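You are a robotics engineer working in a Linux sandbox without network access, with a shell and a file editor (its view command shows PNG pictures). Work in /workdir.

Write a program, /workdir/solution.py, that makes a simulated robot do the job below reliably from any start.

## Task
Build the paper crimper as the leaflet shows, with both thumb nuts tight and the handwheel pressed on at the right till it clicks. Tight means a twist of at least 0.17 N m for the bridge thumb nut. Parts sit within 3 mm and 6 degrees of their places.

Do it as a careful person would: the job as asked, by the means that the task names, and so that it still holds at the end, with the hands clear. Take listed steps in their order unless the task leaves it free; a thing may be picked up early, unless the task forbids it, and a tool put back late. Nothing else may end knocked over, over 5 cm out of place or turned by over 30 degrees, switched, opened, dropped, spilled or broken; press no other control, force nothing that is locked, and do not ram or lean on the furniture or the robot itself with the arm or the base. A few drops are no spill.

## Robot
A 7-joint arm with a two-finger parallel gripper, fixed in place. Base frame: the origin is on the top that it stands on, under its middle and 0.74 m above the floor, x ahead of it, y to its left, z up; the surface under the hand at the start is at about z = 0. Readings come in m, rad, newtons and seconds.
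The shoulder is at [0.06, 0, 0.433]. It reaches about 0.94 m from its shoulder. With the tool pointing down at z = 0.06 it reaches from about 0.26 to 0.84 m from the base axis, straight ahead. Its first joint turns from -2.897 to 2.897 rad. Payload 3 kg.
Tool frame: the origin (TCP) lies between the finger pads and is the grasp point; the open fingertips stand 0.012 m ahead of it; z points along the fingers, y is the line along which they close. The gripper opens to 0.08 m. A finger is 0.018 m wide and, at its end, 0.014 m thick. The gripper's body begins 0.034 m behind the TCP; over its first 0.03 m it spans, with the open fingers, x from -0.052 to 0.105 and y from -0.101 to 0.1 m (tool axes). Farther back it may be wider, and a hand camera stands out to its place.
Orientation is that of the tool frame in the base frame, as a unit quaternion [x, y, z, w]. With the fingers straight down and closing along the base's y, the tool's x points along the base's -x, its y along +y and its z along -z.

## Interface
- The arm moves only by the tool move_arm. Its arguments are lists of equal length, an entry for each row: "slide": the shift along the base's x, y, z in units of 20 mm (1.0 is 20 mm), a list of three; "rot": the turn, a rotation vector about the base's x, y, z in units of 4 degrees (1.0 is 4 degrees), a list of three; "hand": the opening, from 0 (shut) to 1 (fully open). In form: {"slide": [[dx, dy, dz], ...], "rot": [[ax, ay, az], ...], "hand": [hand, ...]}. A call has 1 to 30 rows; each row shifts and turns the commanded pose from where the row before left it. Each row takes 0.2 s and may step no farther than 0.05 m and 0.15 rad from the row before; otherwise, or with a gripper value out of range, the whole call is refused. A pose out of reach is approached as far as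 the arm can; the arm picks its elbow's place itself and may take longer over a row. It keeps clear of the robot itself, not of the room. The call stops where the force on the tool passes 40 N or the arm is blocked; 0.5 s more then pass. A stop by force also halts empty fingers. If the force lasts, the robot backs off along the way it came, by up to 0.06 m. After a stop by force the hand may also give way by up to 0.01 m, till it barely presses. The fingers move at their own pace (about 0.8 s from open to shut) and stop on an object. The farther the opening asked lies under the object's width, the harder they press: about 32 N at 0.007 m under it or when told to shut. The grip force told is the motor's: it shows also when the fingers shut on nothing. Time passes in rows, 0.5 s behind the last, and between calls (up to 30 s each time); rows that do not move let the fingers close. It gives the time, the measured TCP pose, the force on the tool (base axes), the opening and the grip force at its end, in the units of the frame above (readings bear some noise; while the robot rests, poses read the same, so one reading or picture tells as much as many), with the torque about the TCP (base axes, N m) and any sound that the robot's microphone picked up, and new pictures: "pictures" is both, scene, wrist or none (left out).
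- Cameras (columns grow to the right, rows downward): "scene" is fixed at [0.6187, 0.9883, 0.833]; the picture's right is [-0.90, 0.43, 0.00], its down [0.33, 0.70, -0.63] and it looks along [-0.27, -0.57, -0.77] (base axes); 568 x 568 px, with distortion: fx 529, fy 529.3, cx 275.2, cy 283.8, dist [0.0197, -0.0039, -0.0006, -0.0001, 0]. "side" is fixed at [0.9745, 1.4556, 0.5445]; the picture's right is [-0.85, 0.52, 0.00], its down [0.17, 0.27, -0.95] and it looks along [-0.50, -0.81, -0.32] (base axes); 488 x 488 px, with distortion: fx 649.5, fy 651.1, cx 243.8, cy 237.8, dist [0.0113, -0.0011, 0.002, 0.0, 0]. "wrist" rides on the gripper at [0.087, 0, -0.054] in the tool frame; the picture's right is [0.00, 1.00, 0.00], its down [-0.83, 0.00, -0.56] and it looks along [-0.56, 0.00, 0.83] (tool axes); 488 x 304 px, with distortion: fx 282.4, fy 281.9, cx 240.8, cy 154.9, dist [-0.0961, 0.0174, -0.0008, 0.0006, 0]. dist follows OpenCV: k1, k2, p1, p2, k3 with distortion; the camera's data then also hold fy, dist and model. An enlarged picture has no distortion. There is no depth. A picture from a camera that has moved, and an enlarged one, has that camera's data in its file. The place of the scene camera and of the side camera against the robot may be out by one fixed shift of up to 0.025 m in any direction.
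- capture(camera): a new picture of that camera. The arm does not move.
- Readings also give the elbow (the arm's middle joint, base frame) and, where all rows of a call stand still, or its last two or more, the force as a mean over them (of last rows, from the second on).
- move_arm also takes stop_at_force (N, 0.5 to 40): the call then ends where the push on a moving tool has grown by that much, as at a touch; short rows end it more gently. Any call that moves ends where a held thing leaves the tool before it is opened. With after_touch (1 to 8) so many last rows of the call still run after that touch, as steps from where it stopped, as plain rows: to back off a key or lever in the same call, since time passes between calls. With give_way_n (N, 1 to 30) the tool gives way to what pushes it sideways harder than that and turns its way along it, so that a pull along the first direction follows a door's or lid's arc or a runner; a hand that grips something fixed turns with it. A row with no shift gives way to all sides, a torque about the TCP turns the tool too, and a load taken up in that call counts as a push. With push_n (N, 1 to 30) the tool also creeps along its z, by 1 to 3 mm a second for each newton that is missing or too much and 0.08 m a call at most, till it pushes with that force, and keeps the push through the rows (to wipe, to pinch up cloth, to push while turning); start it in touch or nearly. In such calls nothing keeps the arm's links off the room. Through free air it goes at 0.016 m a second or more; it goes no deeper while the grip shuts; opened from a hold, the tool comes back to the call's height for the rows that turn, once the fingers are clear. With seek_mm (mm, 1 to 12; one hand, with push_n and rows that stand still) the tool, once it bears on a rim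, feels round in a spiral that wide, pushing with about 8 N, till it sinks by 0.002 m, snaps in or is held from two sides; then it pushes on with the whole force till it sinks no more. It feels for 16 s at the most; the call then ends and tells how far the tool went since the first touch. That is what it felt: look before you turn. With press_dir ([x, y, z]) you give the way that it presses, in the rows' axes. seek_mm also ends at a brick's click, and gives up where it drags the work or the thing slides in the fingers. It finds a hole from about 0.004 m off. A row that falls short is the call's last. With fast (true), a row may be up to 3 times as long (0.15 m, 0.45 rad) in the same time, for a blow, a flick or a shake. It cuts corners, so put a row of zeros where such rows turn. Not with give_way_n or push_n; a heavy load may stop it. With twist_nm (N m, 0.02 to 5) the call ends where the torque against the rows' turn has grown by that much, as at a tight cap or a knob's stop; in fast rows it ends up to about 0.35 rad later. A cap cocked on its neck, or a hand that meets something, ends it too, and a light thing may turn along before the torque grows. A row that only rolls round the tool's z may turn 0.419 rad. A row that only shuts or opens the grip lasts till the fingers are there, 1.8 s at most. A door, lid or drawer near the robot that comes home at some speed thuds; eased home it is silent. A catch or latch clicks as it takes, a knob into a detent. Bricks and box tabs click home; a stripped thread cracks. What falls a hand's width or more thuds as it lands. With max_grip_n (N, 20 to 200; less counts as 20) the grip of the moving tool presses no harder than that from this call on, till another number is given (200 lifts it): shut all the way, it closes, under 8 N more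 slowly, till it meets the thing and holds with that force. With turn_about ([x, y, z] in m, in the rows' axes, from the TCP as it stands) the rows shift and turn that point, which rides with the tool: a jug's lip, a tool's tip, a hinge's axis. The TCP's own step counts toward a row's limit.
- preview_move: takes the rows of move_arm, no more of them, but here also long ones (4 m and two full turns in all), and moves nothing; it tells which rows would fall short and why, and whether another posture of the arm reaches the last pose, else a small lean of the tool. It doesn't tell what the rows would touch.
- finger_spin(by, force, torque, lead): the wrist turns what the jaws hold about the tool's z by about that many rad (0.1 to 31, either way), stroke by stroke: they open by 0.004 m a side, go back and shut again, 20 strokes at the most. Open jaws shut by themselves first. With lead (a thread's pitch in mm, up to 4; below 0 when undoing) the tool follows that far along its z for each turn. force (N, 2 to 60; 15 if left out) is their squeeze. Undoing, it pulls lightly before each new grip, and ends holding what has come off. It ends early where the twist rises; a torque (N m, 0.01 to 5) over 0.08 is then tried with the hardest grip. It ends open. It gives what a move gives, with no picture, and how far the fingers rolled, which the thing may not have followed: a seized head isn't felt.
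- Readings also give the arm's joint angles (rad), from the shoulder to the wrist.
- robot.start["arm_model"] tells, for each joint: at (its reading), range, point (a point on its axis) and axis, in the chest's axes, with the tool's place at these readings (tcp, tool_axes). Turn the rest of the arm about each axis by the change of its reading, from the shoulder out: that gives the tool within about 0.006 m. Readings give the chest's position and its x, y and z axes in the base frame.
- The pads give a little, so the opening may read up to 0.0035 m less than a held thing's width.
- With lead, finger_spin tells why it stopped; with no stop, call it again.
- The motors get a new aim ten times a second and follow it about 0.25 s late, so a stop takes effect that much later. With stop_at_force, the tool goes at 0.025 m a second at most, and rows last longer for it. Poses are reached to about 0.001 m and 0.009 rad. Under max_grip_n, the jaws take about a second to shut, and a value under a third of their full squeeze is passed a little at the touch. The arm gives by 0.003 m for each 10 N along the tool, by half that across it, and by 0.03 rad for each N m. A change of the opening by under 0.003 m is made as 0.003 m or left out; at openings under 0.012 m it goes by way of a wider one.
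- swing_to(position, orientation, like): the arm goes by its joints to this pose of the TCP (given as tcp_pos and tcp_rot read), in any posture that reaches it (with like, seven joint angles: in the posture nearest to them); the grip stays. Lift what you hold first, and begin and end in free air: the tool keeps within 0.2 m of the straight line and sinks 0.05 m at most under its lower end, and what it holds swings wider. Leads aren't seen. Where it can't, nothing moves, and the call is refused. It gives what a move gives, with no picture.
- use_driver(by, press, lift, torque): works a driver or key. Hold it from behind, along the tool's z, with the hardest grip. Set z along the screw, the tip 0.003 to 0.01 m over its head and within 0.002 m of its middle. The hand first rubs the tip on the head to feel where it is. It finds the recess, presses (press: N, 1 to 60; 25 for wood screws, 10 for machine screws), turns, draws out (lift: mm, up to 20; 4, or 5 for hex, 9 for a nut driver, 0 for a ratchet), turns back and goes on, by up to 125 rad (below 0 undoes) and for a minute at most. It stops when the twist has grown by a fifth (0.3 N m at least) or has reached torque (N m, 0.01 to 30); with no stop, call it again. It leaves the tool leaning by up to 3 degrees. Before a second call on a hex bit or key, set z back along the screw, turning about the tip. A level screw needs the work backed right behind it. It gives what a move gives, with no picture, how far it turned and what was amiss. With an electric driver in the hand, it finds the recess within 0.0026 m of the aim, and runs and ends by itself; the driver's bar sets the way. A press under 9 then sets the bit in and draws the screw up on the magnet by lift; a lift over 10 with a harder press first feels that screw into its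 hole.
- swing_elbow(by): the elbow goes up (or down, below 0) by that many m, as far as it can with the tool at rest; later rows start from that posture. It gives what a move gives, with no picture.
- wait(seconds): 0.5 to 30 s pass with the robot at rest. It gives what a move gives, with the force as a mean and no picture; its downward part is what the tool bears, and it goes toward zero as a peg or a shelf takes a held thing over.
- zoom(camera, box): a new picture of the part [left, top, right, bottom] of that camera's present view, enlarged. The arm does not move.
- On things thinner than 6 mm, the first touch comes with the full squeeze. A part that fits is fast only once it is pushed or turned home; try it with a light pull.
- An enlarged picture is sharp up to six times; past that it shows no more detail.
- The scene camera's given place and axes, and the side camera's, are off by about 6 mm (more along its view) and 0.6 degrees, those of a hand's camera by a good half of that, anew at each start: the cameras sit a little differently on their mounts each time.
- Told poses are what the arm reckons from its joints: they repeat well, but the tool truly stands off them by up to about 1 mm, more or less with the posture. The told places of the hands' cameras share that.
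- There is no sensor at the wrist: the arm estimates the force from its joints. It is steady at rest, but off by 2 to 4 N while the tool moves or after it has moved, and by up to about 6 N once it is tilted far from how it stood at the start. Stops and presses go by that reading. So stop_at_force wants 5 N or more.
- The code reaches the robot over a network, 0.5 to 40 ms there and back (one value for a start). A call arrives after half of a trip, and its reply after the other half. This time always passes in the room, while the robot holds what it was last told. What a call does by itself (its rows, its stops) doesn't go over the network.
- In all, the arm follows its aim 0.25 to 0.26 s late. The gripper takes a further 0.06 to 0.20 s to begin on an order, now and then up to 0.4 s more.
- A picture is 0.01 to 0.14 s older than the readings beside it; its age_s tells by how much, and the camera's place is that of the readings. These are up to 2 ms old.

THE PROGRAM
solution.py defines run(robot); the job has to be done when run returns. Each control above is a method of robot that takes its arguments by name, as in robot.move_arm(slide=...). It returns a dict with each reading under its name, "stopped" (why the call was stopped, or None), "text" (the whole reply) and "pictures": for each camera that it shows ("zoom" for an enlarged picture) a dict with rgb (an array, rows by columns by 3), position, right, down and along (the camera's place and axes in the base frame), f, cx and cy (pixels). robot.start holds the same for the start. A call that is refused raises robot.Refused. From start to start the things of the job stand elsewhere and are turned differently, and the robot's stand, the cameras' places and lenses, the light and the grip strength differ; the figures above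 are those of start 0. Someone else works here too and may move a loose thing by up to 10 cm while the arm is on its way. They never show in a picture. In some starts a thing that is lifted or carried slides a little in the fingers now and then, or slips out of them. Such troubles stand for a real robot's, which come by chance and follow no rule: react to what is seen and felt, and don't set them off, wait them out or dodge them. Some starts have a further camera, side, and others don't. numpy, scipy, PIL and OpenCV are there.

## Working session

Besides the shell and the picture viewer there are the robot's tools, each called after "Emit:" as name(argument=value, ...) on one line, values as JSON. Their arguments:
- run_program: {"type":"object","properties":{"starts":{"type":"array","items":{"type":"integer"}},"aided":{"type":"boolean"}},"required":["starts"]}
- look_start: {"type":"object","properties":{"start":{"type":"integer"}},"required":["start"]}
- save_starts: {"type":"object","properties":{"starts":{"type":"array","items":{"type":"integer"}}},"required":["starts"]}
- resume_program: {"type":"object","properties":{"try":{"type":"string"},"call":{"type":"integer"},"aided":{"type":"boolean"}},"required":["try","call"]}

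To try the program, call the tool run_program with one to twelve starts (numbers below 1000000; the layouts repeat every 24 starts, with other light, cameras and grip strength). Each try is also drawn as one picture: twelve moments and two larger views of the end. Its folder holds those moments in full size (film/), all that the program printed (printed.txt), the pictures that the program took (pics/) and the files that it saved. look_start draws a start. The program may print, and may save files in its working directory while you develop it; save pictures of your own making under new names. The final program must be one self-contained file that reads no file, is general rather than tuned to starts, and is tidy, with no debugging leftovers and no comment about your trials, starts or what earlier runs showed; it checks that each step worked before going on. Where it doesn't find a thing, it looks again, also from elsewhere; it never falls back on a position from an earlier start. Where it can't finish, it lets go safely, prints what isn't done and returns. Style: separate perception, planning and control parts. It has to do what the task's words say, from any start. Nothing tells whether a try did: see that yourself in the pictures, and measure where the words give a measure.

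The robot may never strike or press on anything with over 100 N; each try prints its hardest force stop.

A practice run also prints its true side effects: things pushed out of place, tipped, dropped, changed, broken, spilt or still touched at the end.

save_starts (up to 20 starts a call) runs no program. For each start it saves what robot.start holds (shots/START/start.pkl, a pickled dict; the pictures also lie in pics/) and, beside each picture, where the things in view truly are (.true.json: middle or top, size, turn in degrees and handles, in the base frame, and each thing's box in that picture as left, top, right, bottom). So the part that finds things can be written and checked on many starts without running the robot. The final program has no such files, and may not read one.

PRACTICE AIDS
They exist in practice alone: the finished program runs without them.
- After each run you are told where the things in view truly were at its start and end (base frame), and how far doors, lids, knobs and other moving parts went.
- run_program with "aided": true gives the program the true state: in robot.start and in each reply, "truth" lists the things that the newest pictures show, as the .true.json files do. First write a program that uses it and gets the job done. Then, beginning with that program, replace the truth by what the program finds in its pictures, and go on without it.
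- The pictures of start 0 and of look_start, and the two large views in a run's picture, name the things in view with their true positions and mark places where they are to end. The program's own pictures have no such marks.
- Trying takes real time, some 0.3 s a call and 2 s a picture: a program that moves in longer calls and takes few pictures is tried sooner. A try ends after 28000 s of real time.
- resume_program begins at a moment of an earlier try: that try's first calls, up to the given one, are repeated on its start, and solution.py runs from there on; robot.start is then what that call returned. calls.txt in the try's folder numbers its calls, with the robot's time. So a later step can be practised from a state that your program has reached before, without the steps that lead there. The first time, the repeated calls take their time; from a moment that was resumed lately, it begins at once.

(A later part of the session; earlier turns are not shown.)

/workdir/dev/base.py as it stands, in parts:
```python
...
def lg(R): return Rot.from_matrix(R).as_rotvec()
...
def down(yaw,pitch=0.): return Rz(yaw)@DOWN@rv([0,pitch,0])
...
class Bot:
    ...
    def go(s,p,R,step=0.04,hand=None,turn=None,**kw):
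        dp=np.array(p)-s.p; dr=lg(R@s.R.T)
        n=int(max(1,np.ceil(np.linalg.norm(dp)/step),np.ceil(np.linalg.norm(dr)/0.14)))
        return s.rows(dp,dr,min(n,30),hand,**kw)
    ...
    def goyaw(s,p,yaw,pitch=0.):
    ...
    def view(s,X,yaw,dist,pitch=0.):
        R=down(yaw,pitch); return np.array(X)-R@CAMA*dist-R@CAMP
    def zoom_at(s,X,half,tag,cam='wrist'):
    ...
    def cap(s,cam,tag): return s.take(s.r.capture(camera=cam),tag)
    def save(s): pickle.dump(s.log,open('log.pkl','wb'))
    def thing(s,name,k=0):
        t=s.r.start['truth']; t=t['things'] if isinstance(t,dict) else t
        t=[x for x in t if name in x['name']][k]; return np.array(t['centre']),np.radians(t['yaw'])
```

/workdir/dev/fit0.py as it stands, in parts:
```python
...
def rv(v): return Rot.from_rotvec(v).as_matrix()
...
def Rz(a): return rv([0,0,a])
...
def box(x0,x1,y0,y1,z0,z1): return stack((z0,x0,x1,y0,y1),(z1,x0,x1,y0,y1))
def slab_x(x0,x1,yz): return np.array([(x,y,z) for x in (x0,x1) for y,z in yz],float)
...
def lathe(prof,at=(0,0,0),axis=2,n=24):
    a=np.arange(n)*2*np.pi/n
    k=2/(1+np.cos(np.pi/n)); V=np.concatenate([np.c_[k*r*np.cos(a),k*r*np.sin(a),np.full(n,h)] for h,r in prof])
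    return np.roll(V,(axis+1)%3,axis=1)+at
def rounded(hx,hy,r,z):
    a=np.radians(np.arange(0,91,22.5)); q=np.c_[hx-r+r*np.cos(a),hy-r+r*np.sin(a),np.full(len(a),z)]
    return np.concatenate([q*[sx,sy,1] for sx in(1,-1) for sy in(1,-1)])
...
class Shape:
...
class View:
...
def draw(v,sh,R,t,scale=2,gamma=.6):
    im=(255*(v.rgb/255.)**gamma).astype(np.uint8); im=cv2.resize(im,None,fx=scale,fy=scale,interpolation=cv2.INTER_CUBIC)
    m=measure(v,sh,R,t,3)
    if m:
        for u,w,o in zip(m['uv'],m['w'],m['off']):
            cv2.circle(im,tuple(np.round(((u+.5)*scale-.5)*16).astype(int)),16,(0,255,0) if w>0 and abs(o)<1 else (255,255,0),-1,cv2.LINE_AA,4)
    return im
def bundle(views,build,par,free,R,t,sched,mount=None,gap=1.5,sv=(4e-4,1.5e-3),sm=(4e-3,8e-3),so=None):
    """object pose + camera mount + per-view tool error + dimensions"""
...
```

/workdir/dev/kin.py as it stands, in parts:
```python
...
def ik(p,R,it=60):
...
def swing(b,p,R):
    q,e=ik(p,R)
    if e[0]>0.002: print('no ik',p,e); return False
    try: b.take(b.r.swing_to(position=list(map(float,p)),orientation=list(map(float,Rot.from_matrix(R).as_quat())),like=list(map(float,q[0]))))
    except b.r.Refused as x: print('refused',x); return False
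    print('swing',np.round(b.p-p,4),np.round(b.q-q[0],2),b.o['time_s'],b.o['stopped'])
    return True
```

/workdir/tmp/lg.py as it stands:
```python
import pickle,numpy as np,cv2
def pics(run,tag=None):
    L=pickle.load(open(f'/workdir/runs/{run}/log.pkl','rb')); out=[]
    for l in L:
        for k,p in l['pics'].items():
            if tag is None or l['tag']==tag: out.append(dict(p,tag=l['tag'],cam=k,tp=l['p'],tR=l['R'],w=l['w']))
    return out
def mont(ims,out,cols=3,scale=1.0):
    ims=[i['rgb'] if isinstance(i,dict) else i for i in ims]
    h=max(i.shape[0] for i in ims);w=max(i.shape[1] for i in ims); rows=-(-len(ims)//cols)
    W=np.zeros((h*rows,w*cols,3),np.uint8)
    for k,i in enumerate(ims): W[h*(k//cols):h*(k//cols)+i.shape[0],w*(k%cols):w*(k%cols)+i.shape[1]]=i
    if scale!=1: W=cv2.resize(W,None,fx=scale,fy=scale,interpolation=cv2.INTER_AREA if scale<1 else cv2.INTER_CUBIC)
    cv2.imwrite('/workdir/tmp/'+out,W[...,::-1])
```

View /workdir/tmp/a.png

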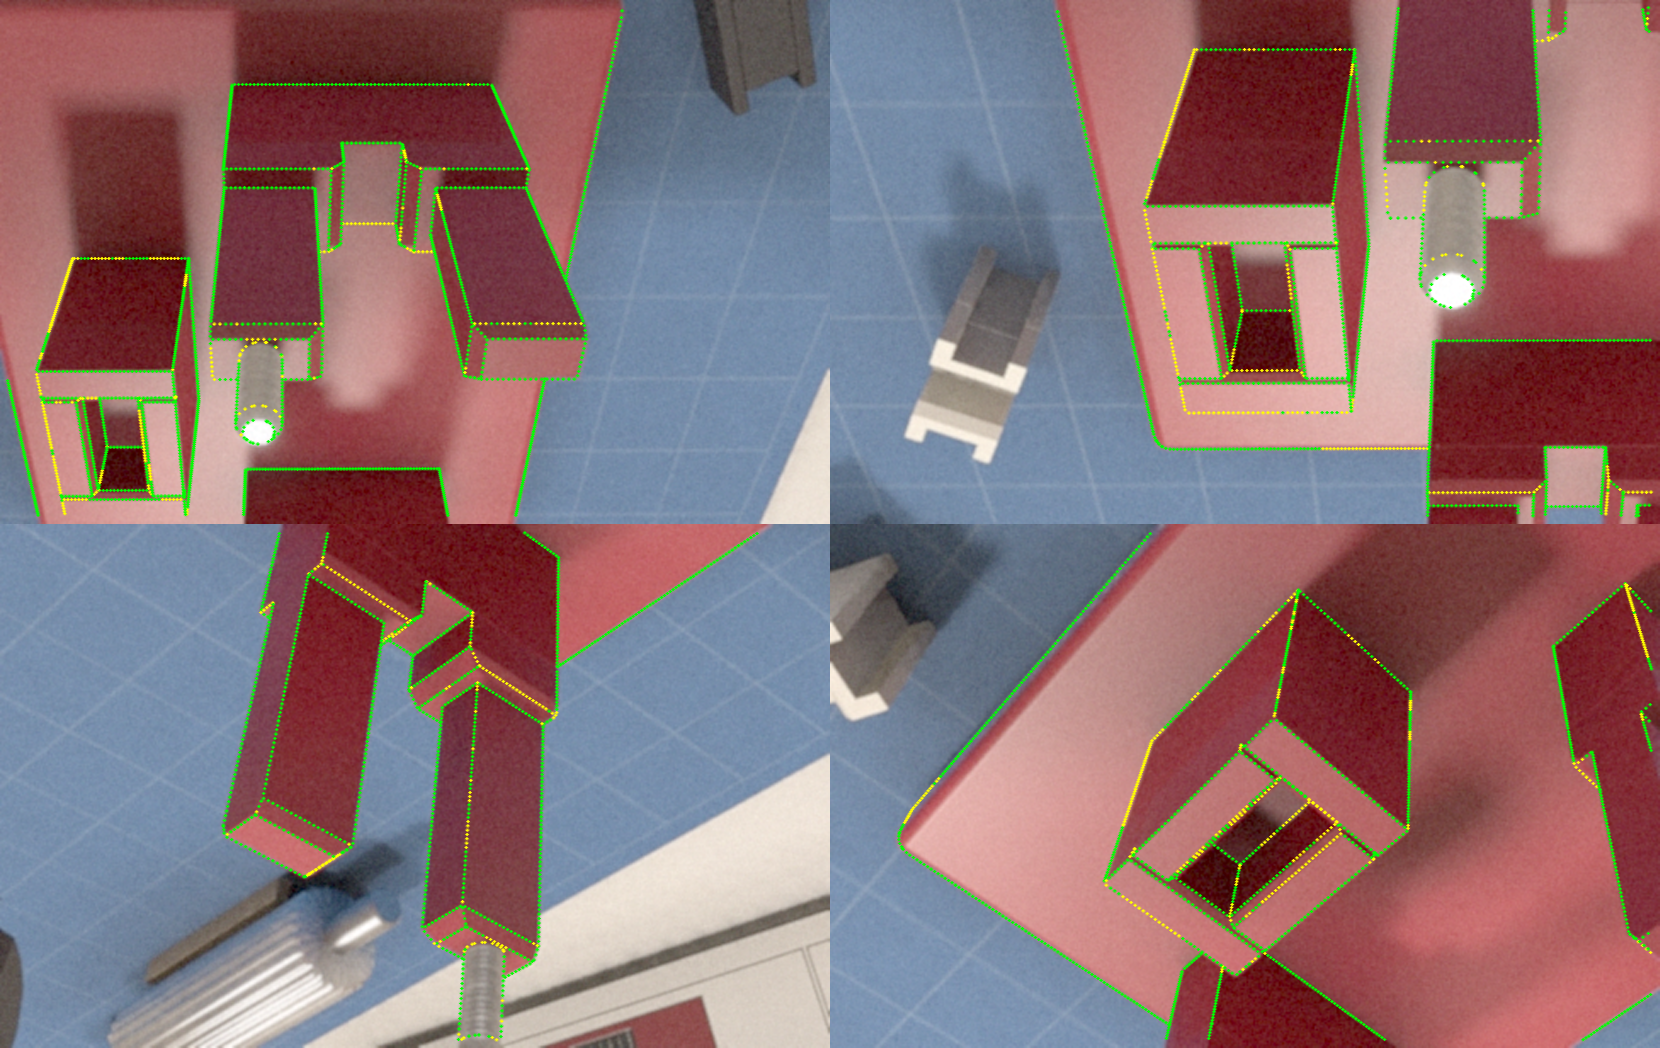

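```bash
cd /workdir; cat > tmp/ff3.py <<'EOF'
from ff import *
P=pics('004_start5','frame'); V=[]
for k,p in enumerate(P):
    p['wrist']=k>=2; V.append(View(p))
par,R,t,m,_=pickle.load(open('frame.pkl','rb'))
for k in par: par[k]*=0.9705
for k in 'b1 z0 z1 z2 z3 z4 z5 z6 k0 k1 k2'.split(): par[k]+=2.1
par.update(bx=75,by=67.5,z6=116,b0=1,dy2=0.01)
so=np.r_[.003,.003,2e-3,1e-3,1e-3,.1]; m=np.array([1.5,1.9,-1.5,-2.6,-7.6,1.4])*1e-3
par,R,t,m=bundle(V[2:],frame,par,[],R,t,[8,6,4,3],mount=m,so=so,gap=1.5)
fr=[k for k in par if k not in('dy2','bx','by','z6')]
par,R,t,m=bundle(V[2:],frame,par,fr,R,t,[4,3,3,2,2,2,2,2],mount=m,so=so,gap=1)
for v in V[2::4]: print((v.e*1e3).round(2))
pickle.dump((par,R,t,m),open('frame2.pkl','wb'))
EOF
cd tmp; time python3 ff3.py
```

```text
med 0.342 48213 mount [ 1.23  1.94 -2.24 -2.51 -7.77  1.47] t [499.57 136.4    6.62] rot [-4.000e-02  1.000e-02  4.502e+01]
med 0.301 70318 mount [ 1.09  1.94 -2.09 -2.55 -7.75  1.55] t [499.57 136.39   6.53] rot [-4.000e-02  1.000e-02  4.502e+01]
{'b0': '2.48~0.21', 'b1': '16.17~0.07', 'br': '3.79~0.09', 'yc': '17.43~0.02', 'w0': '43.12~0.02', 'w1': '58.78~0.03', 'wy': '25.84~0.01', 'z0': '44.75~0.07', 'z1': '52.59~0.07', 'z2': '55.40~0.05', 's0': '5.35~0.01', 's1': '7.66~0.02', 'p0': '46.46~0.02', 'p1': '55.36~0.02', 'g': '10.32~0.01', 'z3': '97.86~0.05', 'z4': '100.06~0.04', 'dx': '1.05~0.01', 'dy': '1.90~0.02', 'sr': '2.99~0.01', 'st': '2.01~0.02', 'z5': '114.35~0.07', 'sx': '50.91~0.03', 'sy': '18.96~0.02', 'kx': '19.96~0.01', 'ky': '-32.47~0.02', 'kh': '12.97~0.01', 'k0': '43.82~0.10', 'k1': '58.18~0.06', 'k2': '59.65~0.05', 'ix': '12.48~0.01', 'iy': '5.44~0.01', 'kc': '1.10~0.02'}
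[ 0.01  0.01  0.37 -0.45 -0.53 -0.98]
[-0.07 -0.28 -0.02 -0.69 -0.44 -0.62]
[-0.28  0.11  0.13 -0.21 -0.84  0.02]
[ 0.13  0.07 -0.19  0.77  0.36  0.06]
[-0.08  0.04  0.36 -0.32 -0.9  -0.05]
[ 0.13  0.09 -0.14 -0.11 -0.32 -0.67]
[-0.09 -0.03 -0.55 -0.31  0.58  0.3 ]
[ 0.29  0.05 -0.16 -0.48 -1.18 -1.02]
[-0.25 -0.14  0.32 -0.33 -0.04 -0.55]
[ 0.21 -0.07  0.31  0.29 -1.15  0.1 ]
[-0.    0.19 -0.39 -0.18  0.43 -0.75]
[-0.16  0.1   0.47 -0.3  -0.35  0.11]
[-0.09 -0.01 -0.23 -1.12 -0.72 -0.33]
real	0m11.705s
user	0m20.740s
sys	0m2.282s
```

```bash
cd /workdir; cat > dev/e3.py <<'EOF'
def run(robot):
    b=Bot(robot)
    try:
        for name,k,half in [('silver drive',0,.08),('gold',0,.07),('white',1,.03),('black pressure',0,.025),('silver bridge',0,.08),('feed',0,.05),('nut',1,.02),('handwheel',0,.04)]:
            X,ty=b.thing(name,k); n=0
            for dy,pitch,dist in [(0,0.,.2),(50,-.35,.22),(90,.5,.2),(135,-.3,.17),(180,0.1,.24),(225,-.3,.2),(270,0,.18),(315,-.3,.22),(90,-.35,.2),(270,-.35,.2),(0,-.35,.2),(180,-.35,.2)]:
                y=ty+np.radians(dy); p=b.view(X,y,dist,pitch); R=down(y,pitch)
                if name in('white','black pressure','feed'): p=b.view(X,y,dist+.05,pitch)
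                u=(p-[.33,.42,0])@[np.sin(.62),-np.cos(.62),0]
                if u<0.17: continue
                up=np.array([p[0],p[1],max(0.24,p[2]+.03)])
                if ik(p,R)[1][0]>0.002 or not swing(b,up,R): continue
                b.go(p,R); b.zoom_at(X,half,name); b.go(up,R)
    finally: b.save()
EOF
sed -i "s/    print('swing'.*$//; s/print('no ik',p,e); //" dev/kin.py; cat dev/base.py dev/kin.py dev/e3.py > solution.py
```

```text
(no output)
```

Emit:
run_program(starts=[5], aided=true)

```text
start 5: the program ran to its end; ended at 280 s after 208 calls; force stops 0; side effects: none; picture: runs/005_start5/film.png
truly, at the start (base frame, m): paper crimper frame middle [0.5, 0.136, 0.064], turned 45.0 degrees; silver drive roller middle [0.592, 0.366, 0.024], turned -55.0 degrees; gold top roller middle [0.276, 0.05, 0.024], turned -45.0 degrees; white bearing block middle [0.349, 0.045, 0.02], turned -110.0 degrees; black pressure block middle [0.385, 0.156, 0.014], turned 161.0 degrees; white bearing block middle [0.602, 0.102, 0.02], turned 108.0 degrees; black pressure block middle [0.826, 0.283, 0.014], turned -116.0 degrees; silver bridge middle [0.424, -0.071, 0.017], turned 45.0 degrees; black feed plate middle [0.714, 0.13, 0.019], turned -111.0 degrees; bridge thumb nut middle [0.315, -0.153, 0.012], turned -123.0 degrees; bridge thumb nut middle [0.708, 0.308, 0.012], turned -85.0 degrees; black handwheel middle [0.761, 0.266, 0.034], turned -135.0 degrees; blue project board middle [0.509, 0.127, 0.011], turned 45.0 degrees
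truly, at the end (base frame, m): paper crimper frame middle [0.5, 0.136, 0.064], turned 45.0 degrees; silver drive roller middle [0.592, 0.366, 0.024], turned -55.0 degrees; gold top roller middle [0.276, 0.05, 0.024], turned -45.0 degrees; white bearing block middle [0.349, 0.045, 0.02], turned -110.0 degrees; black pressure block middle [0.385, 0.156, 0.014], turned 161.0 degrees; white bearing block middle [0.602, 0.102, 0.02], turned 108.0 degrees; black pressure block middle [0.826, 0.283, 0.014], turned -116.0 degrees; silver bridge middle [0.424, -0.071, 0.017], turned 45.0 degrees; black feed plate middle [0.714, 0.13, 0.019], turned -111.0 degrees; bridge thumb nut middle [0.315, -0.153, 0.012], turned -123.0 degrees; bridge thumb nut middle [0.708, 0.308, 0.012], turned -85.0 degrees; black handwheel middle [0.761, 0.266, 0.034], turned -135.0 degrees; blue project board middle [0.509, 0.127, 0.011], turned 45.0 degrees; paper crimper leaflet middle [0.341, 0.406, 0.133], turned 33.0 degrees
```

```bash
cd /workdir; cat > tmp/fp.py <<'EOF'
import sys; sys.path.insert(0,'/workdir/dev')
from fit0 import *; from lg import pics,mont
import pickle
def G(p): return type('P',(),p)
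def circle(r,at,axis=2): return lathe([(0,r)],at,axis)
def white(p):
    g=G(p); S=[box(-g.wx,g.wx,-g.wy,g.wy,0,g.z0)]
    for s in(1,-1):
        S.append(slab_x(-g.wx,g.wx,[(s*y,z) for y,z in[(g.s0,g.z0),(g.wy,g.z0),(g.wy,g.h),(g.s1,g.h),(g.s0,g.z1)]]))
        S.append(box(s*g.wx,s*g.hx,-g.hy,g.hy,0,g.z0))
        for t in(1,-1): S.append(slab_x(s*g.wx,s*g.hx,[(t*y,z) for y,z in[(g.s0,g.z0),(g.hy,g.z0),(g.hy,g.h),(g.s1,g.h),(g.s0,g.z1)]]))
    return S,[]
def black(p):
    g=G(p); return [box(-g.wx,g.wx,-g.wy,g.wy,0,g.h)]+[box(s*g.wx,s*g.hx,-g.hy,g.hy,0,g.h) for s in(1,-1)],[]
def gold(p):
    g=G(p); return [lathe([(-g.l,g.r),(g.l,g.r)],axis=0),lathe([(-g.a,g.s),(-g.l,g.s)],axis=0),lathe([(g.l,g.s),(g.a,g.s)],axis=0)],[]
def silver(p):
    g=G(p); return [lathe([(-g.l,g.r),(g.l,g.r)],axis=0),lathe([(-g.a,g.s),(-g.l,g.s)],axis=0),lathe([(g.l,g.s),(g.b,g.s)],axis=0),lathe([(g.b,g.t),(g.c,g.t),(g.d,g.u)],axis=0)],[]
def bridge(p):
    g=G(p); return [np.r_[rounded(g.hx,g.hy,g.r,0),rounded(g.hx,g.hy,g.r,g.h)]],[circle(g.hr,(s*g.sx,s*g.sy,g.h)) for s in(1,-1)]
def nut(p):
    g=G(p); return [lathe([(0,g.r0),(g.z0,g.r),(g.z1,g.r),(g.h,g.r1)])],[circle(g.hr,(0,0,g.h))]
def feed(p):
    g=G(p); return [box(-g.hx,g.hx,-g.hy,g.hy,g.z0,g.z1),box(-g.tx,g.tx,g.t0,g.t1,0,g.z0)]+[box(s*g.rx,s*g.hx,-g.hy,g.hy,g.z1,g.h) for s in(1,-1)],[]
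def wheel(p):
    g=G(p); return [lathe([(g.x0,g.r0),(g.x1,g.r),(g.x2,g.r),(g.x3,g.r0)],axis=0),lathe([(g.xh,g.hr),(g.x0,g.hr)],axis=0)],[circle(g.br,(g.xh,0,0),0)]
D={'white':(white,dict(wx=5,wy=10,hx=8,hy=14,h=28,z0=17.6,z1=25,s0=5.35,s1=7.6),[.602,.102,.006],108,['h']),
'black pressure':(black,dict(wx=5,wy=10,hx=8,hy=14,h=16),[.385,.156,.006],161,['h']),
'gold':(gold,dict(l=42,r=14,a=62,s=5),[.276,.05,.024],45,[]),
'silver drive':(silver,dict(l=42,r=14,a=62,s=5,b=66,t=4,c=76,d=78,u=3),[.592-.008*np.cos(.61),.366-.008*np.sin(.61),.024],35,[]),
'silver bridge':(bridge,dict(hx=66,hy=27,r=6,h=7,hr=3.4,sx=51,sy=19),[.424,-.071,.0135],45,['h']),
'nut':(nut,dict(r0=11.5,z0=1,r=12.5,z1=11,h=12,r1=11.5,hr=3),[.708,.308,.006],0,['h']),
'feed':(feed,dict(hx=28,hy=30,z0=15,z1=18,h=25,rx=25,tx=12,t0=-5,t1=5),[.714,.13,.006],-111,['h']),
'handwheel':(wheel,dict(x0=-4,x1=-2,x2=10,x3=12,r0=23,r=24.5,xh=-12,hr=9,br=4),[.761,.266,.034],-45,['x3'])}
M=np.array([1.09,1.94,-2.09,-2.55,-7.75,1.55])*1e-3
out=[]
for n in sys.argv[1:]:
    f,par,t,yaw,fix=D[n]; V=[]
    for p in pics('005_start5',n)+pics('003_start5',n): p['wrist']=True; V.append(View(p))
    print(n,len(V)); R=Rz(np.radians(yaw)); t=np.array(t); so=np.r_[.003,.003,1e-3,5e-3,5e-3,.1]
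    for v in V: v.C0=v.C0+v.tR@M[:3]; v.R0=rv(v.tR@M[3:])@v.R0
    par,R,t,m=bundle(V,f,par,[],R,t,[10,8,6,4],so=so,gap=.7,sm=(1e-5,1e-5))
    par,R,t,m=bundle(V,f,par,[k for k in par if k not in fix],R,t,[8,6,5,4,3,3,2,2],so=so,gap=.5,sm=(1e-5,1e-5))
    sh=Shape(*f(par),gap=1 if n in('white','nut','black pressure') else 1.5)
    out+=[draw(V[i],sh,R,t,1.1,.5) for i in (1,len(V)//3+1,2*len(V)//3-1)]
mont(out,'a.png',3)
EOF
cd tmp; python3 fp.py white 'black pressure' gold 'silver drive' 'silver bridge' nut feed handwheel; python3 -c "
import cv2; a=cv2.imread('a.png'); h=a.shape[0]//8; cv2.imwrite('a.png',a[3*h:])"
```

```text
white 11
med 0.668 5614 mount [ 0. -0. -0.  0. -0.  0.] t [601.77 102.26   6.58] rot [-1.5000e-01 -5.0000e-02  1.0778e+02]
med 0.256 7746 mount [-0. -0. -0.  0.  0.  0.] t [601.78 102.25   6.55] rot [-1.3000e-01  1.0000e-02  1.0778e+02]
{'wx': '4.88~0.01', 'wy': '9.93~0.02', 'hx': '8.08~0.01', 'hy': '14.05~0.01', 'z0': '17.22~0.03', 'z1': '25.92~0.03', 's0': '5.21~0.01', 's1': '7.22~0.02'}
black pressure 10
med 0.807 2995 mount [ 0. -0. -0.  0.  0.  0.] t [384.09 155.87   5.9 ] rot [2.700e-01 6.000e-02 1.605e+02]
med 0.36 3994 mount [ 0. -0. -0.  0.  0.  0.] t [383.91 156.11   6.14] rot [7.3000e-01 7.0000e-02 1.6053e+02]
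{'wx': '5.00~0.01', 'wy': '9.71~0.02', 'hx': '7.88~0.01', 'hy': '13.78~0.02'}
gold 7
med 0.552 3602 mount [ 0. -0. -0.  0.  0.  0.] t [274.75  50.46  22.47] rot [ 1.0e-02 -2.0e-02  4.5e+01]
med 0.437 4871 mount [ 0. -0. -0.  0. -0.  0.] t [274.85  50.42  23.14] rot [ 2.000e-02 -4.000e-02  4.498e+01]
{'l': '41.64~0.07', 'r': '13.93~0.03', 'a': '61.76~0.10', 's': '4.79~0.03'}
silver drive 11
med 1.369 5264 mount [ 0. -0. -0.  0.  0.  0.] t [585.27 361.53  22.98] rot [-1.000e-02  1.000e-02  3.569e+01]
med 0.973 6031 mount [ 0. -0.  0.  0.  0.  0.] t [585.3  361.27  23.22] rot [-2.000e-02  9.000e-02  3.613e+01]
{'l': '41.63~0.06', 'r': '13.30~0.03', 'a': '61.49~0.15', 's': '4.89~0.04', 'b': '66.83~0.18', 't': '4.82~0.10', 'c': '75.56~0.88', 'd': '78.38~0.23', 'u': '3.81~0.23'}
silver bridge 8
med 0.231 6010 mount [-0. -0.  0.  0. -0.  0.] t [423.48 -70.24  14.04] rot [ 0.11  0.   45.01]
med 0.081 7979 mount [-0. -0.  0.  0.  0.  0.] t [423.46 -70.08  13.68] rot [-0.05 -0.05 45.01]
{'hx': '66.13~0.07', 'hy': '27.27~0.03', 'r': '6.82~0.10', 'hr': '2.90~0.04', 'sx': '50.88~0.08', 'sy': '18.94~0.06'}
nut 10
med 0.923 3007 mount [ 0. -0.  0.  0.  0.  0.] t [707.78 308.49   6.02] rot [ 0.06 -0.18  1.27]
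med 0.368 3760 mount [ 0. -0. -0.  0. -0.  0.] t [707.64 308.48   6.17] rot [-0.01 -0.16 -0.5 ]
{'r0': '11.52~0.05', 'z0': '0.97~0.04', 'r': '12.39~0.01', 'z1': '10.23~0.03', 'r1': '11.54~0.01', 'hr': '3.20~0.01'}
feed 9
med 0.758 6926 mount [ 0. -0. -0.  0.  0. -0.] t [713.73 130.7    5.54] rot [  -0.44   -0.18 -110.87]
med 0.385 9264 mount [ 0. -0.  0.  0.  0.  0.] t [713.33 130.69   5.66] rot [  -0.15   -0.13 -110.81]
{'hx': '27.80~0.03', 'hy': '29.70~0.03', 'z0': '15.54~0.04', 'z1': '19.25~0.03', 'rx': '25.03~0.03', 'tx': '8.84~0.19', 't0': '-5.00~3.00', 't1': '5.00~3.00'}
handwheel 10
med 1.704 3859 mount [-0. -0.  0.  0.  0.  0.] t [760.83 265.98  34.2 ] rot [-1.000e-02 -3.000e-02 -4.465e+01]
med 1.082 3979 mount [ 0. -0. -0.  0.  0.  0.] t [760.83 265.95  34.24] rot [ -0.07  -0.18 -44.4 ]
{'x0': '-4.05~0.06', 'x1': '-1.82~0.07', 'x2': '9.89~0.06', 'r0': '22.95~0.05', 'r': '24.77~0.04', 'xh': '-12.23~0.09', 'hr': '8.85~0.05', 'br': '4.36~0.13'}
```

View /workdir/tmp/a.png

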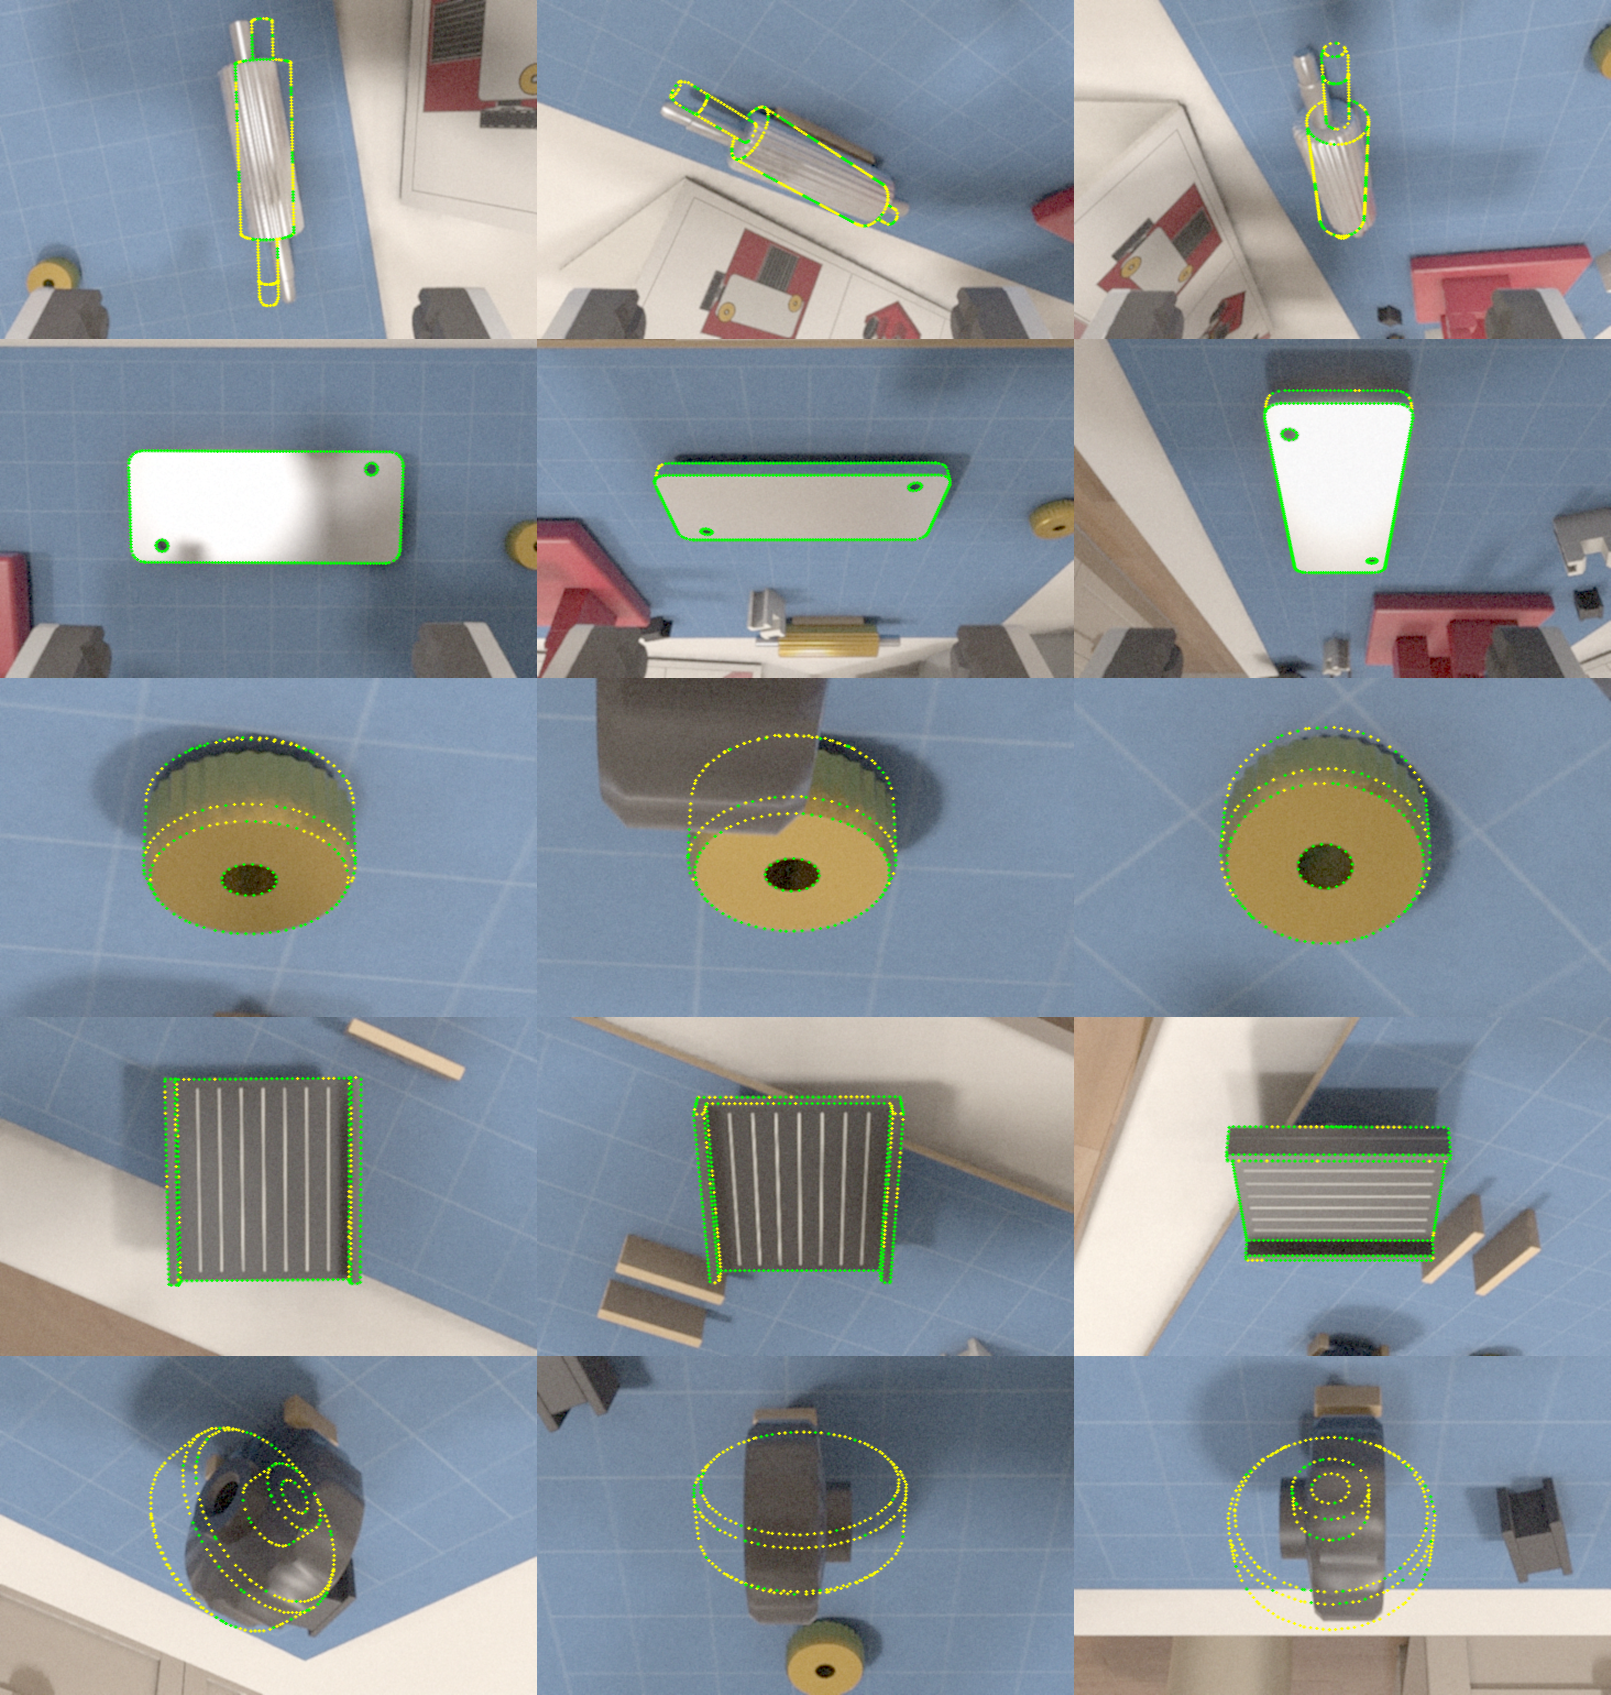

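```bash
cd /workdir/tmp; sed -i "s/\[.592-.008\*np.cos(.61),.366-.008\*np.sin(.61),.024\],35/[.592-.008*.707,.366-.008*.707,.024],45/; s/\[.761,.266,.034\],-45/[.761,.266,.034],45/; s/b=66,t=4,c=76,d=78,u=3/b=66,t=4,c=75,d=78,u=3/" fp.py; python3 fp.py 'silver drive' handwheel; python3 -c "
from lg import *
import cv2
a=cv2.imread('a.png')[...,::-1]
g=lambda p:(255*(p['rgb']/255.)**0.5).astype(np.uint8)
W=pics('005_start5','handwheel'); S=pics('004_start5','silver drive')
ims=[a[i*339:(i+1)*339,j*537:(j+1)*537] for i in range(2) for j in range(3)]+[g(W[0]),g(W[3]),g(S[1])[80:420]]
mont(ims,'a.png',3)"
```

```text
silver drive 11
med 0.481 6451 mount [ 0.  0. -0. -0.  0.  0.] t [585.86 361.03  22.28] rot [-0.07  0.14 45.01]
med 0.396 8523 mount [-0.  0.  0. -0.  0.  0.] t [586.07 361.02  23.04] rot [-0.12  0.23 45.04]
{'l': '41.45~0.05', 'r': '13.92~0.02', 'a': '61.52~0.09', 's': '4.73~0.03', 'b': '65.48~0.10', 't': '3.75~0.06', 'c': '74.08~0.58', 'd': '77.31~0.12', 'u': '2.73~0.12'}
handwheel 10
med 1.0 6074 mount [ 0.  0. -0. -0.  0. -0.] t [760.16 266.33  33.93] rot [-0.13  0.22 45.3 ]
med 0.55 7281 mount [-0.  0. -0. -0.  0. -0.] t [759.9  266.34  33.9 ] rot [-0.21  0.13 45.11]
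{'x0': '-3.88~0.03', 'x1': '-1.84~0.04', 'x2': '10.22~0.04', 'r0': '22.91~0.03', 'r': '24.56~0.03', 'xh': '-11.83~0.04', 'hr': '9.84~0.02', 'br': '3.44~0.07'}
```

View /workdir/tmp/a.png

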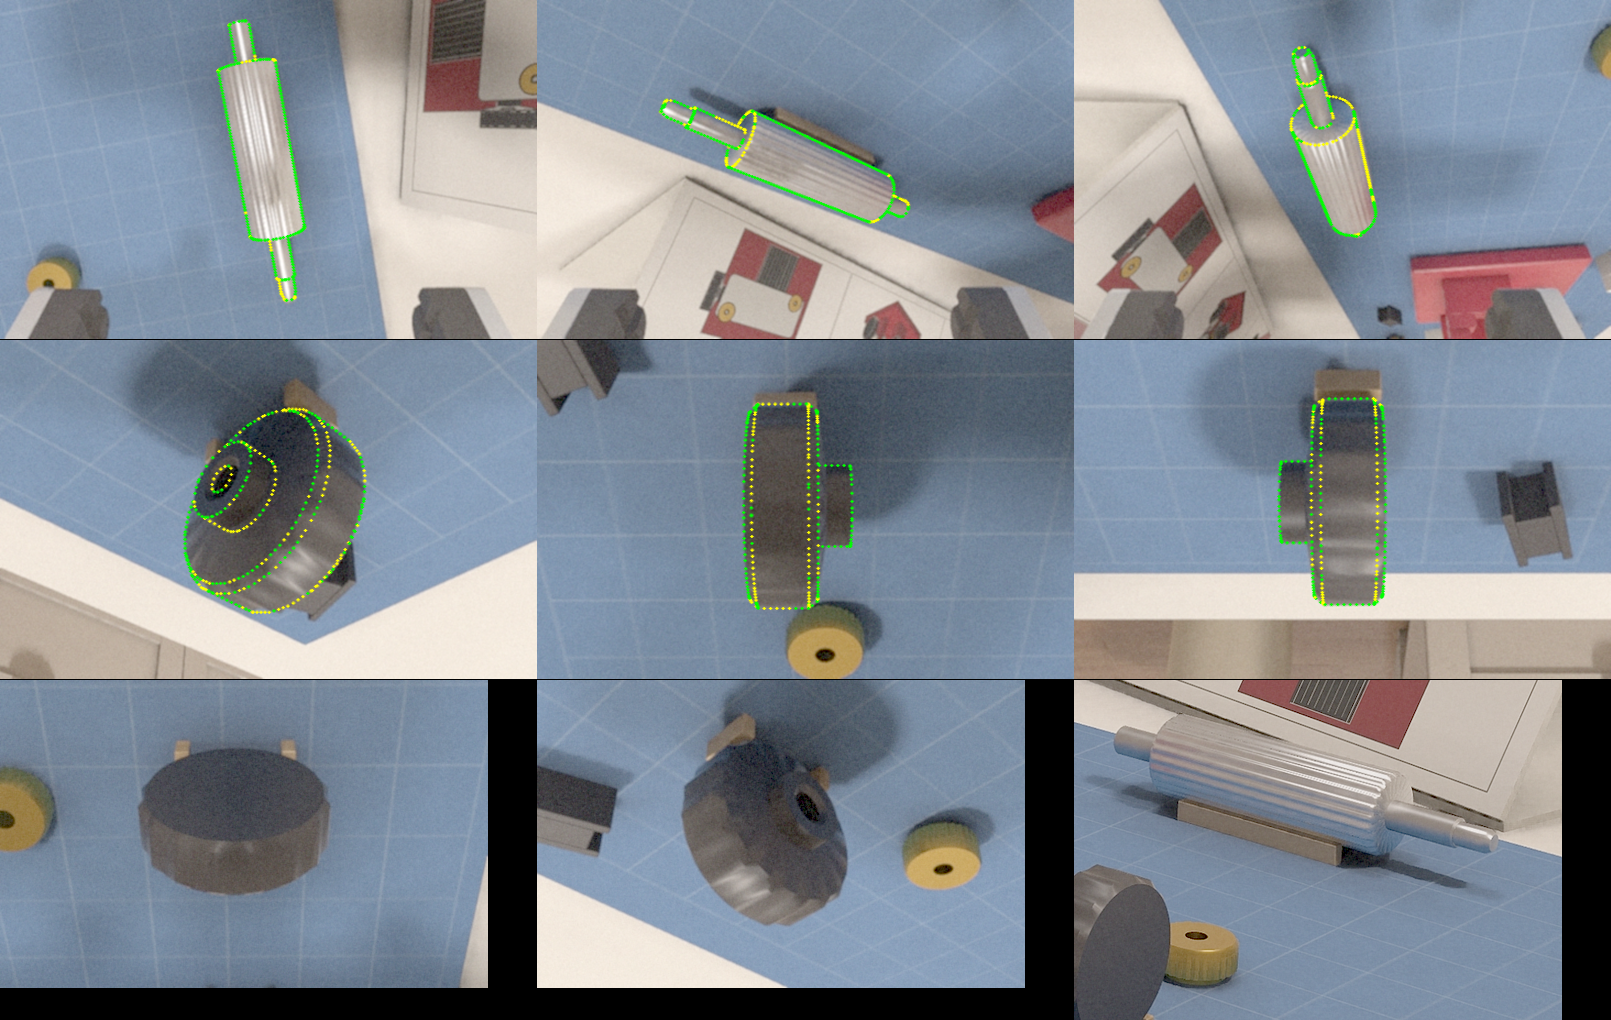

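```bash
cd /workdir; cat > dev/e4.py <<'EOF'
def run(robot):
    b=Bot(robot)
    try:
        X,_=b.thing('silver drive')
        if X[1]<0:
            swing(b,np.array([.35,-.35,.4]),down(-.8))
            b.zoom_at([.1,-.03,.08],.25,'p','scene'); b.zoom_at([.1,-.03,.08],.25,'p','side'); b.zoom_at(X,.1,'p','side')
            swing(b,np.array([.35,0,.3]),down(np.pi/2+.8)); b.cap('wrist','p')
            swing(b,np.array([.3,0,.25]),down(0,.9)); b.cap('wrist','p')
            for roll in (0,10,20,30):
              for pit in (0,20,40):
                for s in (1,-1):
                    R=rv([0,np.radians(roll),0])@down(s*np.pi/2,np.radians(pit)); p=X+[0,0,.004]
                    dp=p-b.p; dr=lg(R@b.R.T)
                    o=robot.preview_move(slide=[list(dp/.02)],rot=[list(dr/np.radians(4))],hand=[.5])
                    print(roll,pit,s,ik(p,R)[1].round(3),o['text'][:250].replace('\n',' | '))
        else:
            X,_=b.thing('handwheel'); az=np.arctan2(X[1],X[0]-.06); u=np.array([np.cos(az),np.sin(az),0])
            for t in (25,35):
                p=X-.1*u+[0,0,.1]; R=down(az,-np.radians(t))
                b.goyaw(p-.05*u+[0,0,.1],az,0); b.go(p,R); print(b.o['text'])
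                for d in (.03,.02,.015,.01,.005,0):
                    dp=X-d*u+[0,0,.004]-b.p
                    o=robot.preview_move(slide=[list(dp/.02)],rot=[[0,0,0]],hand=[1])
                    print(t,d,ik(X-d*u+[0,0,.004],R)[1].round(4),o['text'][:250].replace('\n',' | '))
            print(o.keys())
    finally: b.save()
EOF
cat dev/base.py dev/kin.py dev/e4.py > solution.py
```

```text
(no output)
```

Emit:
run_program(starts=[9,0], aided=true)

```text
start 9: the program ran to its end; ended at 5 s after 31 calls; force stops 0; side effects: none; picture: runs/006_start9/film.png
truly, at the start (base frame, m): paper crimper frame middle [0.242, -0.256, 0.064], turned -167.0 degrees; silver drive roller middle [0.17, -0.028, 0.024], turned -11.0 degrees; gold top roller middle [0.174, -0.476, 0.024], turned 1.0 degrees; white bearing block middle [0.442, -0.376, 0.02], turned -149.0 degrees; black pressure block middle [0.301, -0.577, 0.014], turned 119.0 degrees; white bearing block middle [0.187, -0.139, 0.02], turned -128.0 degrees; black pressure block middle [0.359, 0.112, 0.014], turned 81.0 degrees; silver bridge middle [0.364, -0.454, 0.017], turned 91.0 degrees; black feed plate middle [0.403, -0.194, 0.019], turned 37.0 degrees; bridge thumb nut middle [0.292, -0.532, 0.012], turned -155.0 degrees; bridge thumb nut middle [0.301, 0.028, 0.012], turned -140.0 degrees; black handwheel middle [0.359, 0.022, 0.034], turned -91.0 degrees; paper crimper leaflet middle [-0.035, -0.367, 0.133], turned 94.0 degrees; blue project board middle [0.282, -0.255, 0.011], turned 91.0 degrees
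truly, at the end (base frame, m): paper crimper frame middle [0.242, -0.256, 0.064], turned -167.0 degrees; silver drive roller middle [0.17, -0.028, 0.024], turned -11.0 degrees; gold top roller middle [0.174, -0.476, 0.024], turned 1.0 degrees; white bearing block middle [0.442, -0.376, 0.02], turned -149.0 degrees; black pressure block middle [0.301, -0.577, 0.014], turned 119.0 degrees; white bearing block middle [0.187, -0.139, 0.02], turned -128.0 degrees; black pressure block middle [0.359, 0.112, 0.014], turned 81.0 degrees; silver bridge middle [0.364, -0.454, 0.017], turned 91.0 degrees; black feed plate middle [0.403, -0.194, 0.019], turned 37.0 degrees; bridge thumb nut middle [0.292, -0.532, 0.012], turned -155.0 degrees; bridge thumb nut middle [0.301, 0.028, 0.012], turned -140.0 degrees; black handwheel middle [0.359, 0.022, 0.034], turned -91.0 degrees; blue project board middle [0.282, -0.255, 0.011], turned 91.0 degrees
e from here)
10 20 -1 [0.176] would fall short: row 1 (row 1: the arm would meet the robot's body; short by 0.072 m and 0.454 rad; no clear posture reaches the last pose from here)
10 40 1 [0.03] would fall short: row 1 (row 1: the arm would meet the robot's body; short by 0.095 m and 0.593 rad; no clear posture reaches the last pose from here)
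10 40 -1 [0.] would fall short: row 1 (row 1: the arm would meet the robot's body; short by 0.067 m and 0.401 rad; no clear posture reaches the last pose from here)
20 0 1 [0.103] would fall short: row 1 (row 1: the arm would meet the robot's body; short by 0.094 m and 0.611 rad; no clear posture reaches the last pose from here)
20 0 -1 [0.103] would fall short: row 1 (row 1: the arm would meet the robot's body; short by 0.075 m and 0.471 rad; no clear posture reaches the last pose from here)
20 20 1 [0.] would fall short: row 1 (row 1: the arm would meet the robot's body; short by 0.092 m and 0.576 rad; no clear posture reaches the last pose from here)
20 20 -1 [0.065] would fall short: row 1 (row 1: the arm would meet the robot's body; short by 0.065 m and 0.384 rad; no clear posture reaches the last pose from here)
20 40 1 [0.013] would fall short: row 1 (row 1: the arm would meet the robot's body; short by 0.089 m and 0.541 rad; no clear posture reaches the last pose from here)
20 40 -1 [0.] would fall short: row 1 (row 1: the arm would meet the robot's body; short by 0.064 m and 0.384 rad; no clear posture reaches the last pose from here)
30 0 1 [0.043] would fall short: row 1 (row 1: the arm would meet the robot's body; short by 0.082 m and 0.506 rad; no clear posture reaches the last pose from here)
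30 0 -1 [0.043] would fall short: row 1 (row 1: the arm would meet the robot's body; short by 0.065 m and 0.401 rad; no clear posture reaches the last pose from here)
30 20 1 [0.027] would fall short: row 1 (row 1: the arm would meet the robot's body; short by 0.081 m and 0.506 rad; no clear posture reaches the last pose from here)
30 20 -1 [0.] would fall short: row 1 (row 1: the arm would meet the robot's body; short by 0.06 m and 0.349 rad; no clear posture reaches the last pose from here)
30 40 1 [0.] would fall short: row 1 (row 1: the arm would meet the robot's body; short by 0.08 m and 0.489 rad; no clear posture reaches the last pose from here)
30 40 -1 [0.] would fall short: row 1 (row 1: the arm would meet the robot's body; short by 0.06 m and 0.384 rad; no clear posture reaches the last pose from here)

start 0: the program ran to its end; ended at 8 s after 16 calls; force stops 0; side effects: none; picture: runs/006_start0/film.png
truly, at the start (base frame, m): paper crimper frame middle [0.342, 0.498, 0.064], turned 9.0 degrees; silver drive roller middle [0.216, 0.723, 0.024], turned -5.0 degrees; gold top roller middle [0.231, 0.275, 0.024], turned 2.0 degrees; white bearing block middle [0.465, 0.4, 0.02], turned 78.0 degrees; black pressure block middle [0.17, 0.42, 0.013], turned -132.0 degrees; white bearing block middle [0.264, 0.701, 0.02], turned 0.0 degrees; black pressure block middle [0.148, 0.484, 0.008], turned -177.0 degrees; silver bridge middle [0.42, 0.302, 0.017], turned 92.0 degrees; black feed plate middle [0.432, 0.698, 0.019], turned 59.0 degrees; bridge thumb nut middle [0.36, 0.177, 0.012], turned -131.0 degrees; bridge thumb nut middle [0.277, 0.75, 0.012], turned -144.0 degrees; black handwheel middle [0.404, 0.777, 0.034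], turned -88.0 degrees
truly, at the end (base frame, m): paper crimper frame middle [0.342, 0.498, 0.064], turned 9.0 degrees; silver drive roller middle [0.216, 0.723, 0.024], turned -5.0 degrees; gold top roller middle [0.231, 0.275, 0.024], turned 2.0 degrees; white bearing block middle [0.465, 0.4, 0.02], turned 78.0 degrees; black pressure block middle [0.17, 0.42, 0.013], turned -132.0 degrees; white bearing block middle [0.264, 0.701, 0.02], turned 0.0 degrees; black pressure block middle [0.148, 0.484, 0.008], turned -177.0 degrees; silver bridge middle [0.42, 0.302, 0.017], turned 92.0 degrees; black feed plate middle [0.432, 0.698, 0.019], turned 59.0 degrees; bridge thumb nut middle [0.36, 0.177, 0.012], turned -131.0 degrees; bridge thumb nut middle [0.277, 0.75, 0.012], turned -144.0 degrees; black handwheel middle [0.404, 0.777, 0.034], turned -88.0 degrees; blue project board middle [0.333, 0.499, 0.011], turned 92.0 degrees; paper crimper leaflet middle [-0.01, 0.528, 0.133], turned 93.0 degrees
time_s: 4.4
tcp_pos: [0.3636, 0.6847, 0.1349]
tcp_rot: [-0.533, 0.818, 0.118, 0.181]
ft_force: [0.4, 0.1, 0.5]
ft_torque: [-0.14, -0.01, -0.19]
gripper_width: 0.08
grasp_force: 0.0
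joint angles: [1.079, 0.92, 0.065, 1.635, -0.199, 0.157, 0.141]
elbow: [0.198, 0.2679, 0.5589]
joints allow a turn about the tool's z of: [2.793, -4.363]
chest position: [0.0001, 0.0, 0.433]
chest axes: [[1.0, 0.0, 0.0], [0.0, 1.0, 0.0], [0.0, 0.0, 1.0]]
25 0.03 [0.] every row is in reach
25 0.02 [0.] every row is in reach
25 0.015 [0.] every row is in reach
25 0.01 [0.] every row is in reach
25 0.005 [0.0226] every row is in reach
25 0 [0.0662] would fall short: row 1 (row 1: the arm is stretched; short by 0.007 m and 0.0 rad; no clear posture reaches the last pose from here)
time_s: 7.5
tcp_pos: [0.3636, 0.6872, 0.1336]
tcp_rot: [-0.522, 0.799, 0.161, 0.25]
ft_force: [2.0, 0.9, 0.6]
ft_torque: [-0.17, 0.18, -0.05]
gripper_width: 0.08
grasp_force: 0.0
joint angles: [1.133, 0.946, -0.012, 1.689, -0.229, -0.101, 0.206]
elbow: [0.1899, 0.275, 0.5511]
joints allow a turn about the tool's z of: [3.142, -4.712]
chest position: [0.0001, 0.0, 0.433]
chest axes: [[1.0, 0.0, 0.0], [0.0, 1.0, 0.0], [0.0, 0.0, 1.0]]
35 0.03 [0.0151] every row is in reach
35 0.02 [0.] every row is in reach
35 0.015 [0.] every row is in reach
35 0.01 [0.] every row is in reach
35 0.005 [0.] every row is in reach
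35 0 [0.] every row is in reach
dict_keys(['stopped', 'text', 'every row is in reach', 'truth', 'pictures'])
```

```bash
cd /workdir/tmp; python3 -c "
from lg import *
P=pics('006_start9','p')
g=lambda p:(255*(p['rgb']/255.)**0.6).astype(np.uint8)
mont([g(p) for p in P],'a.png',3)
for p in P: print(p['position'],p['f'])"
```

```text
[0.6279 0.3141 0.8312] 1038.4
[0.553  0.9145 0.566 ] 1086.8
[0.553  0.9145 0.566 ] 2725.4
[ 0.2902 -0.2869  0.454 ] 282.4
[0.2877 0.0005 0.3519] 282.4
```

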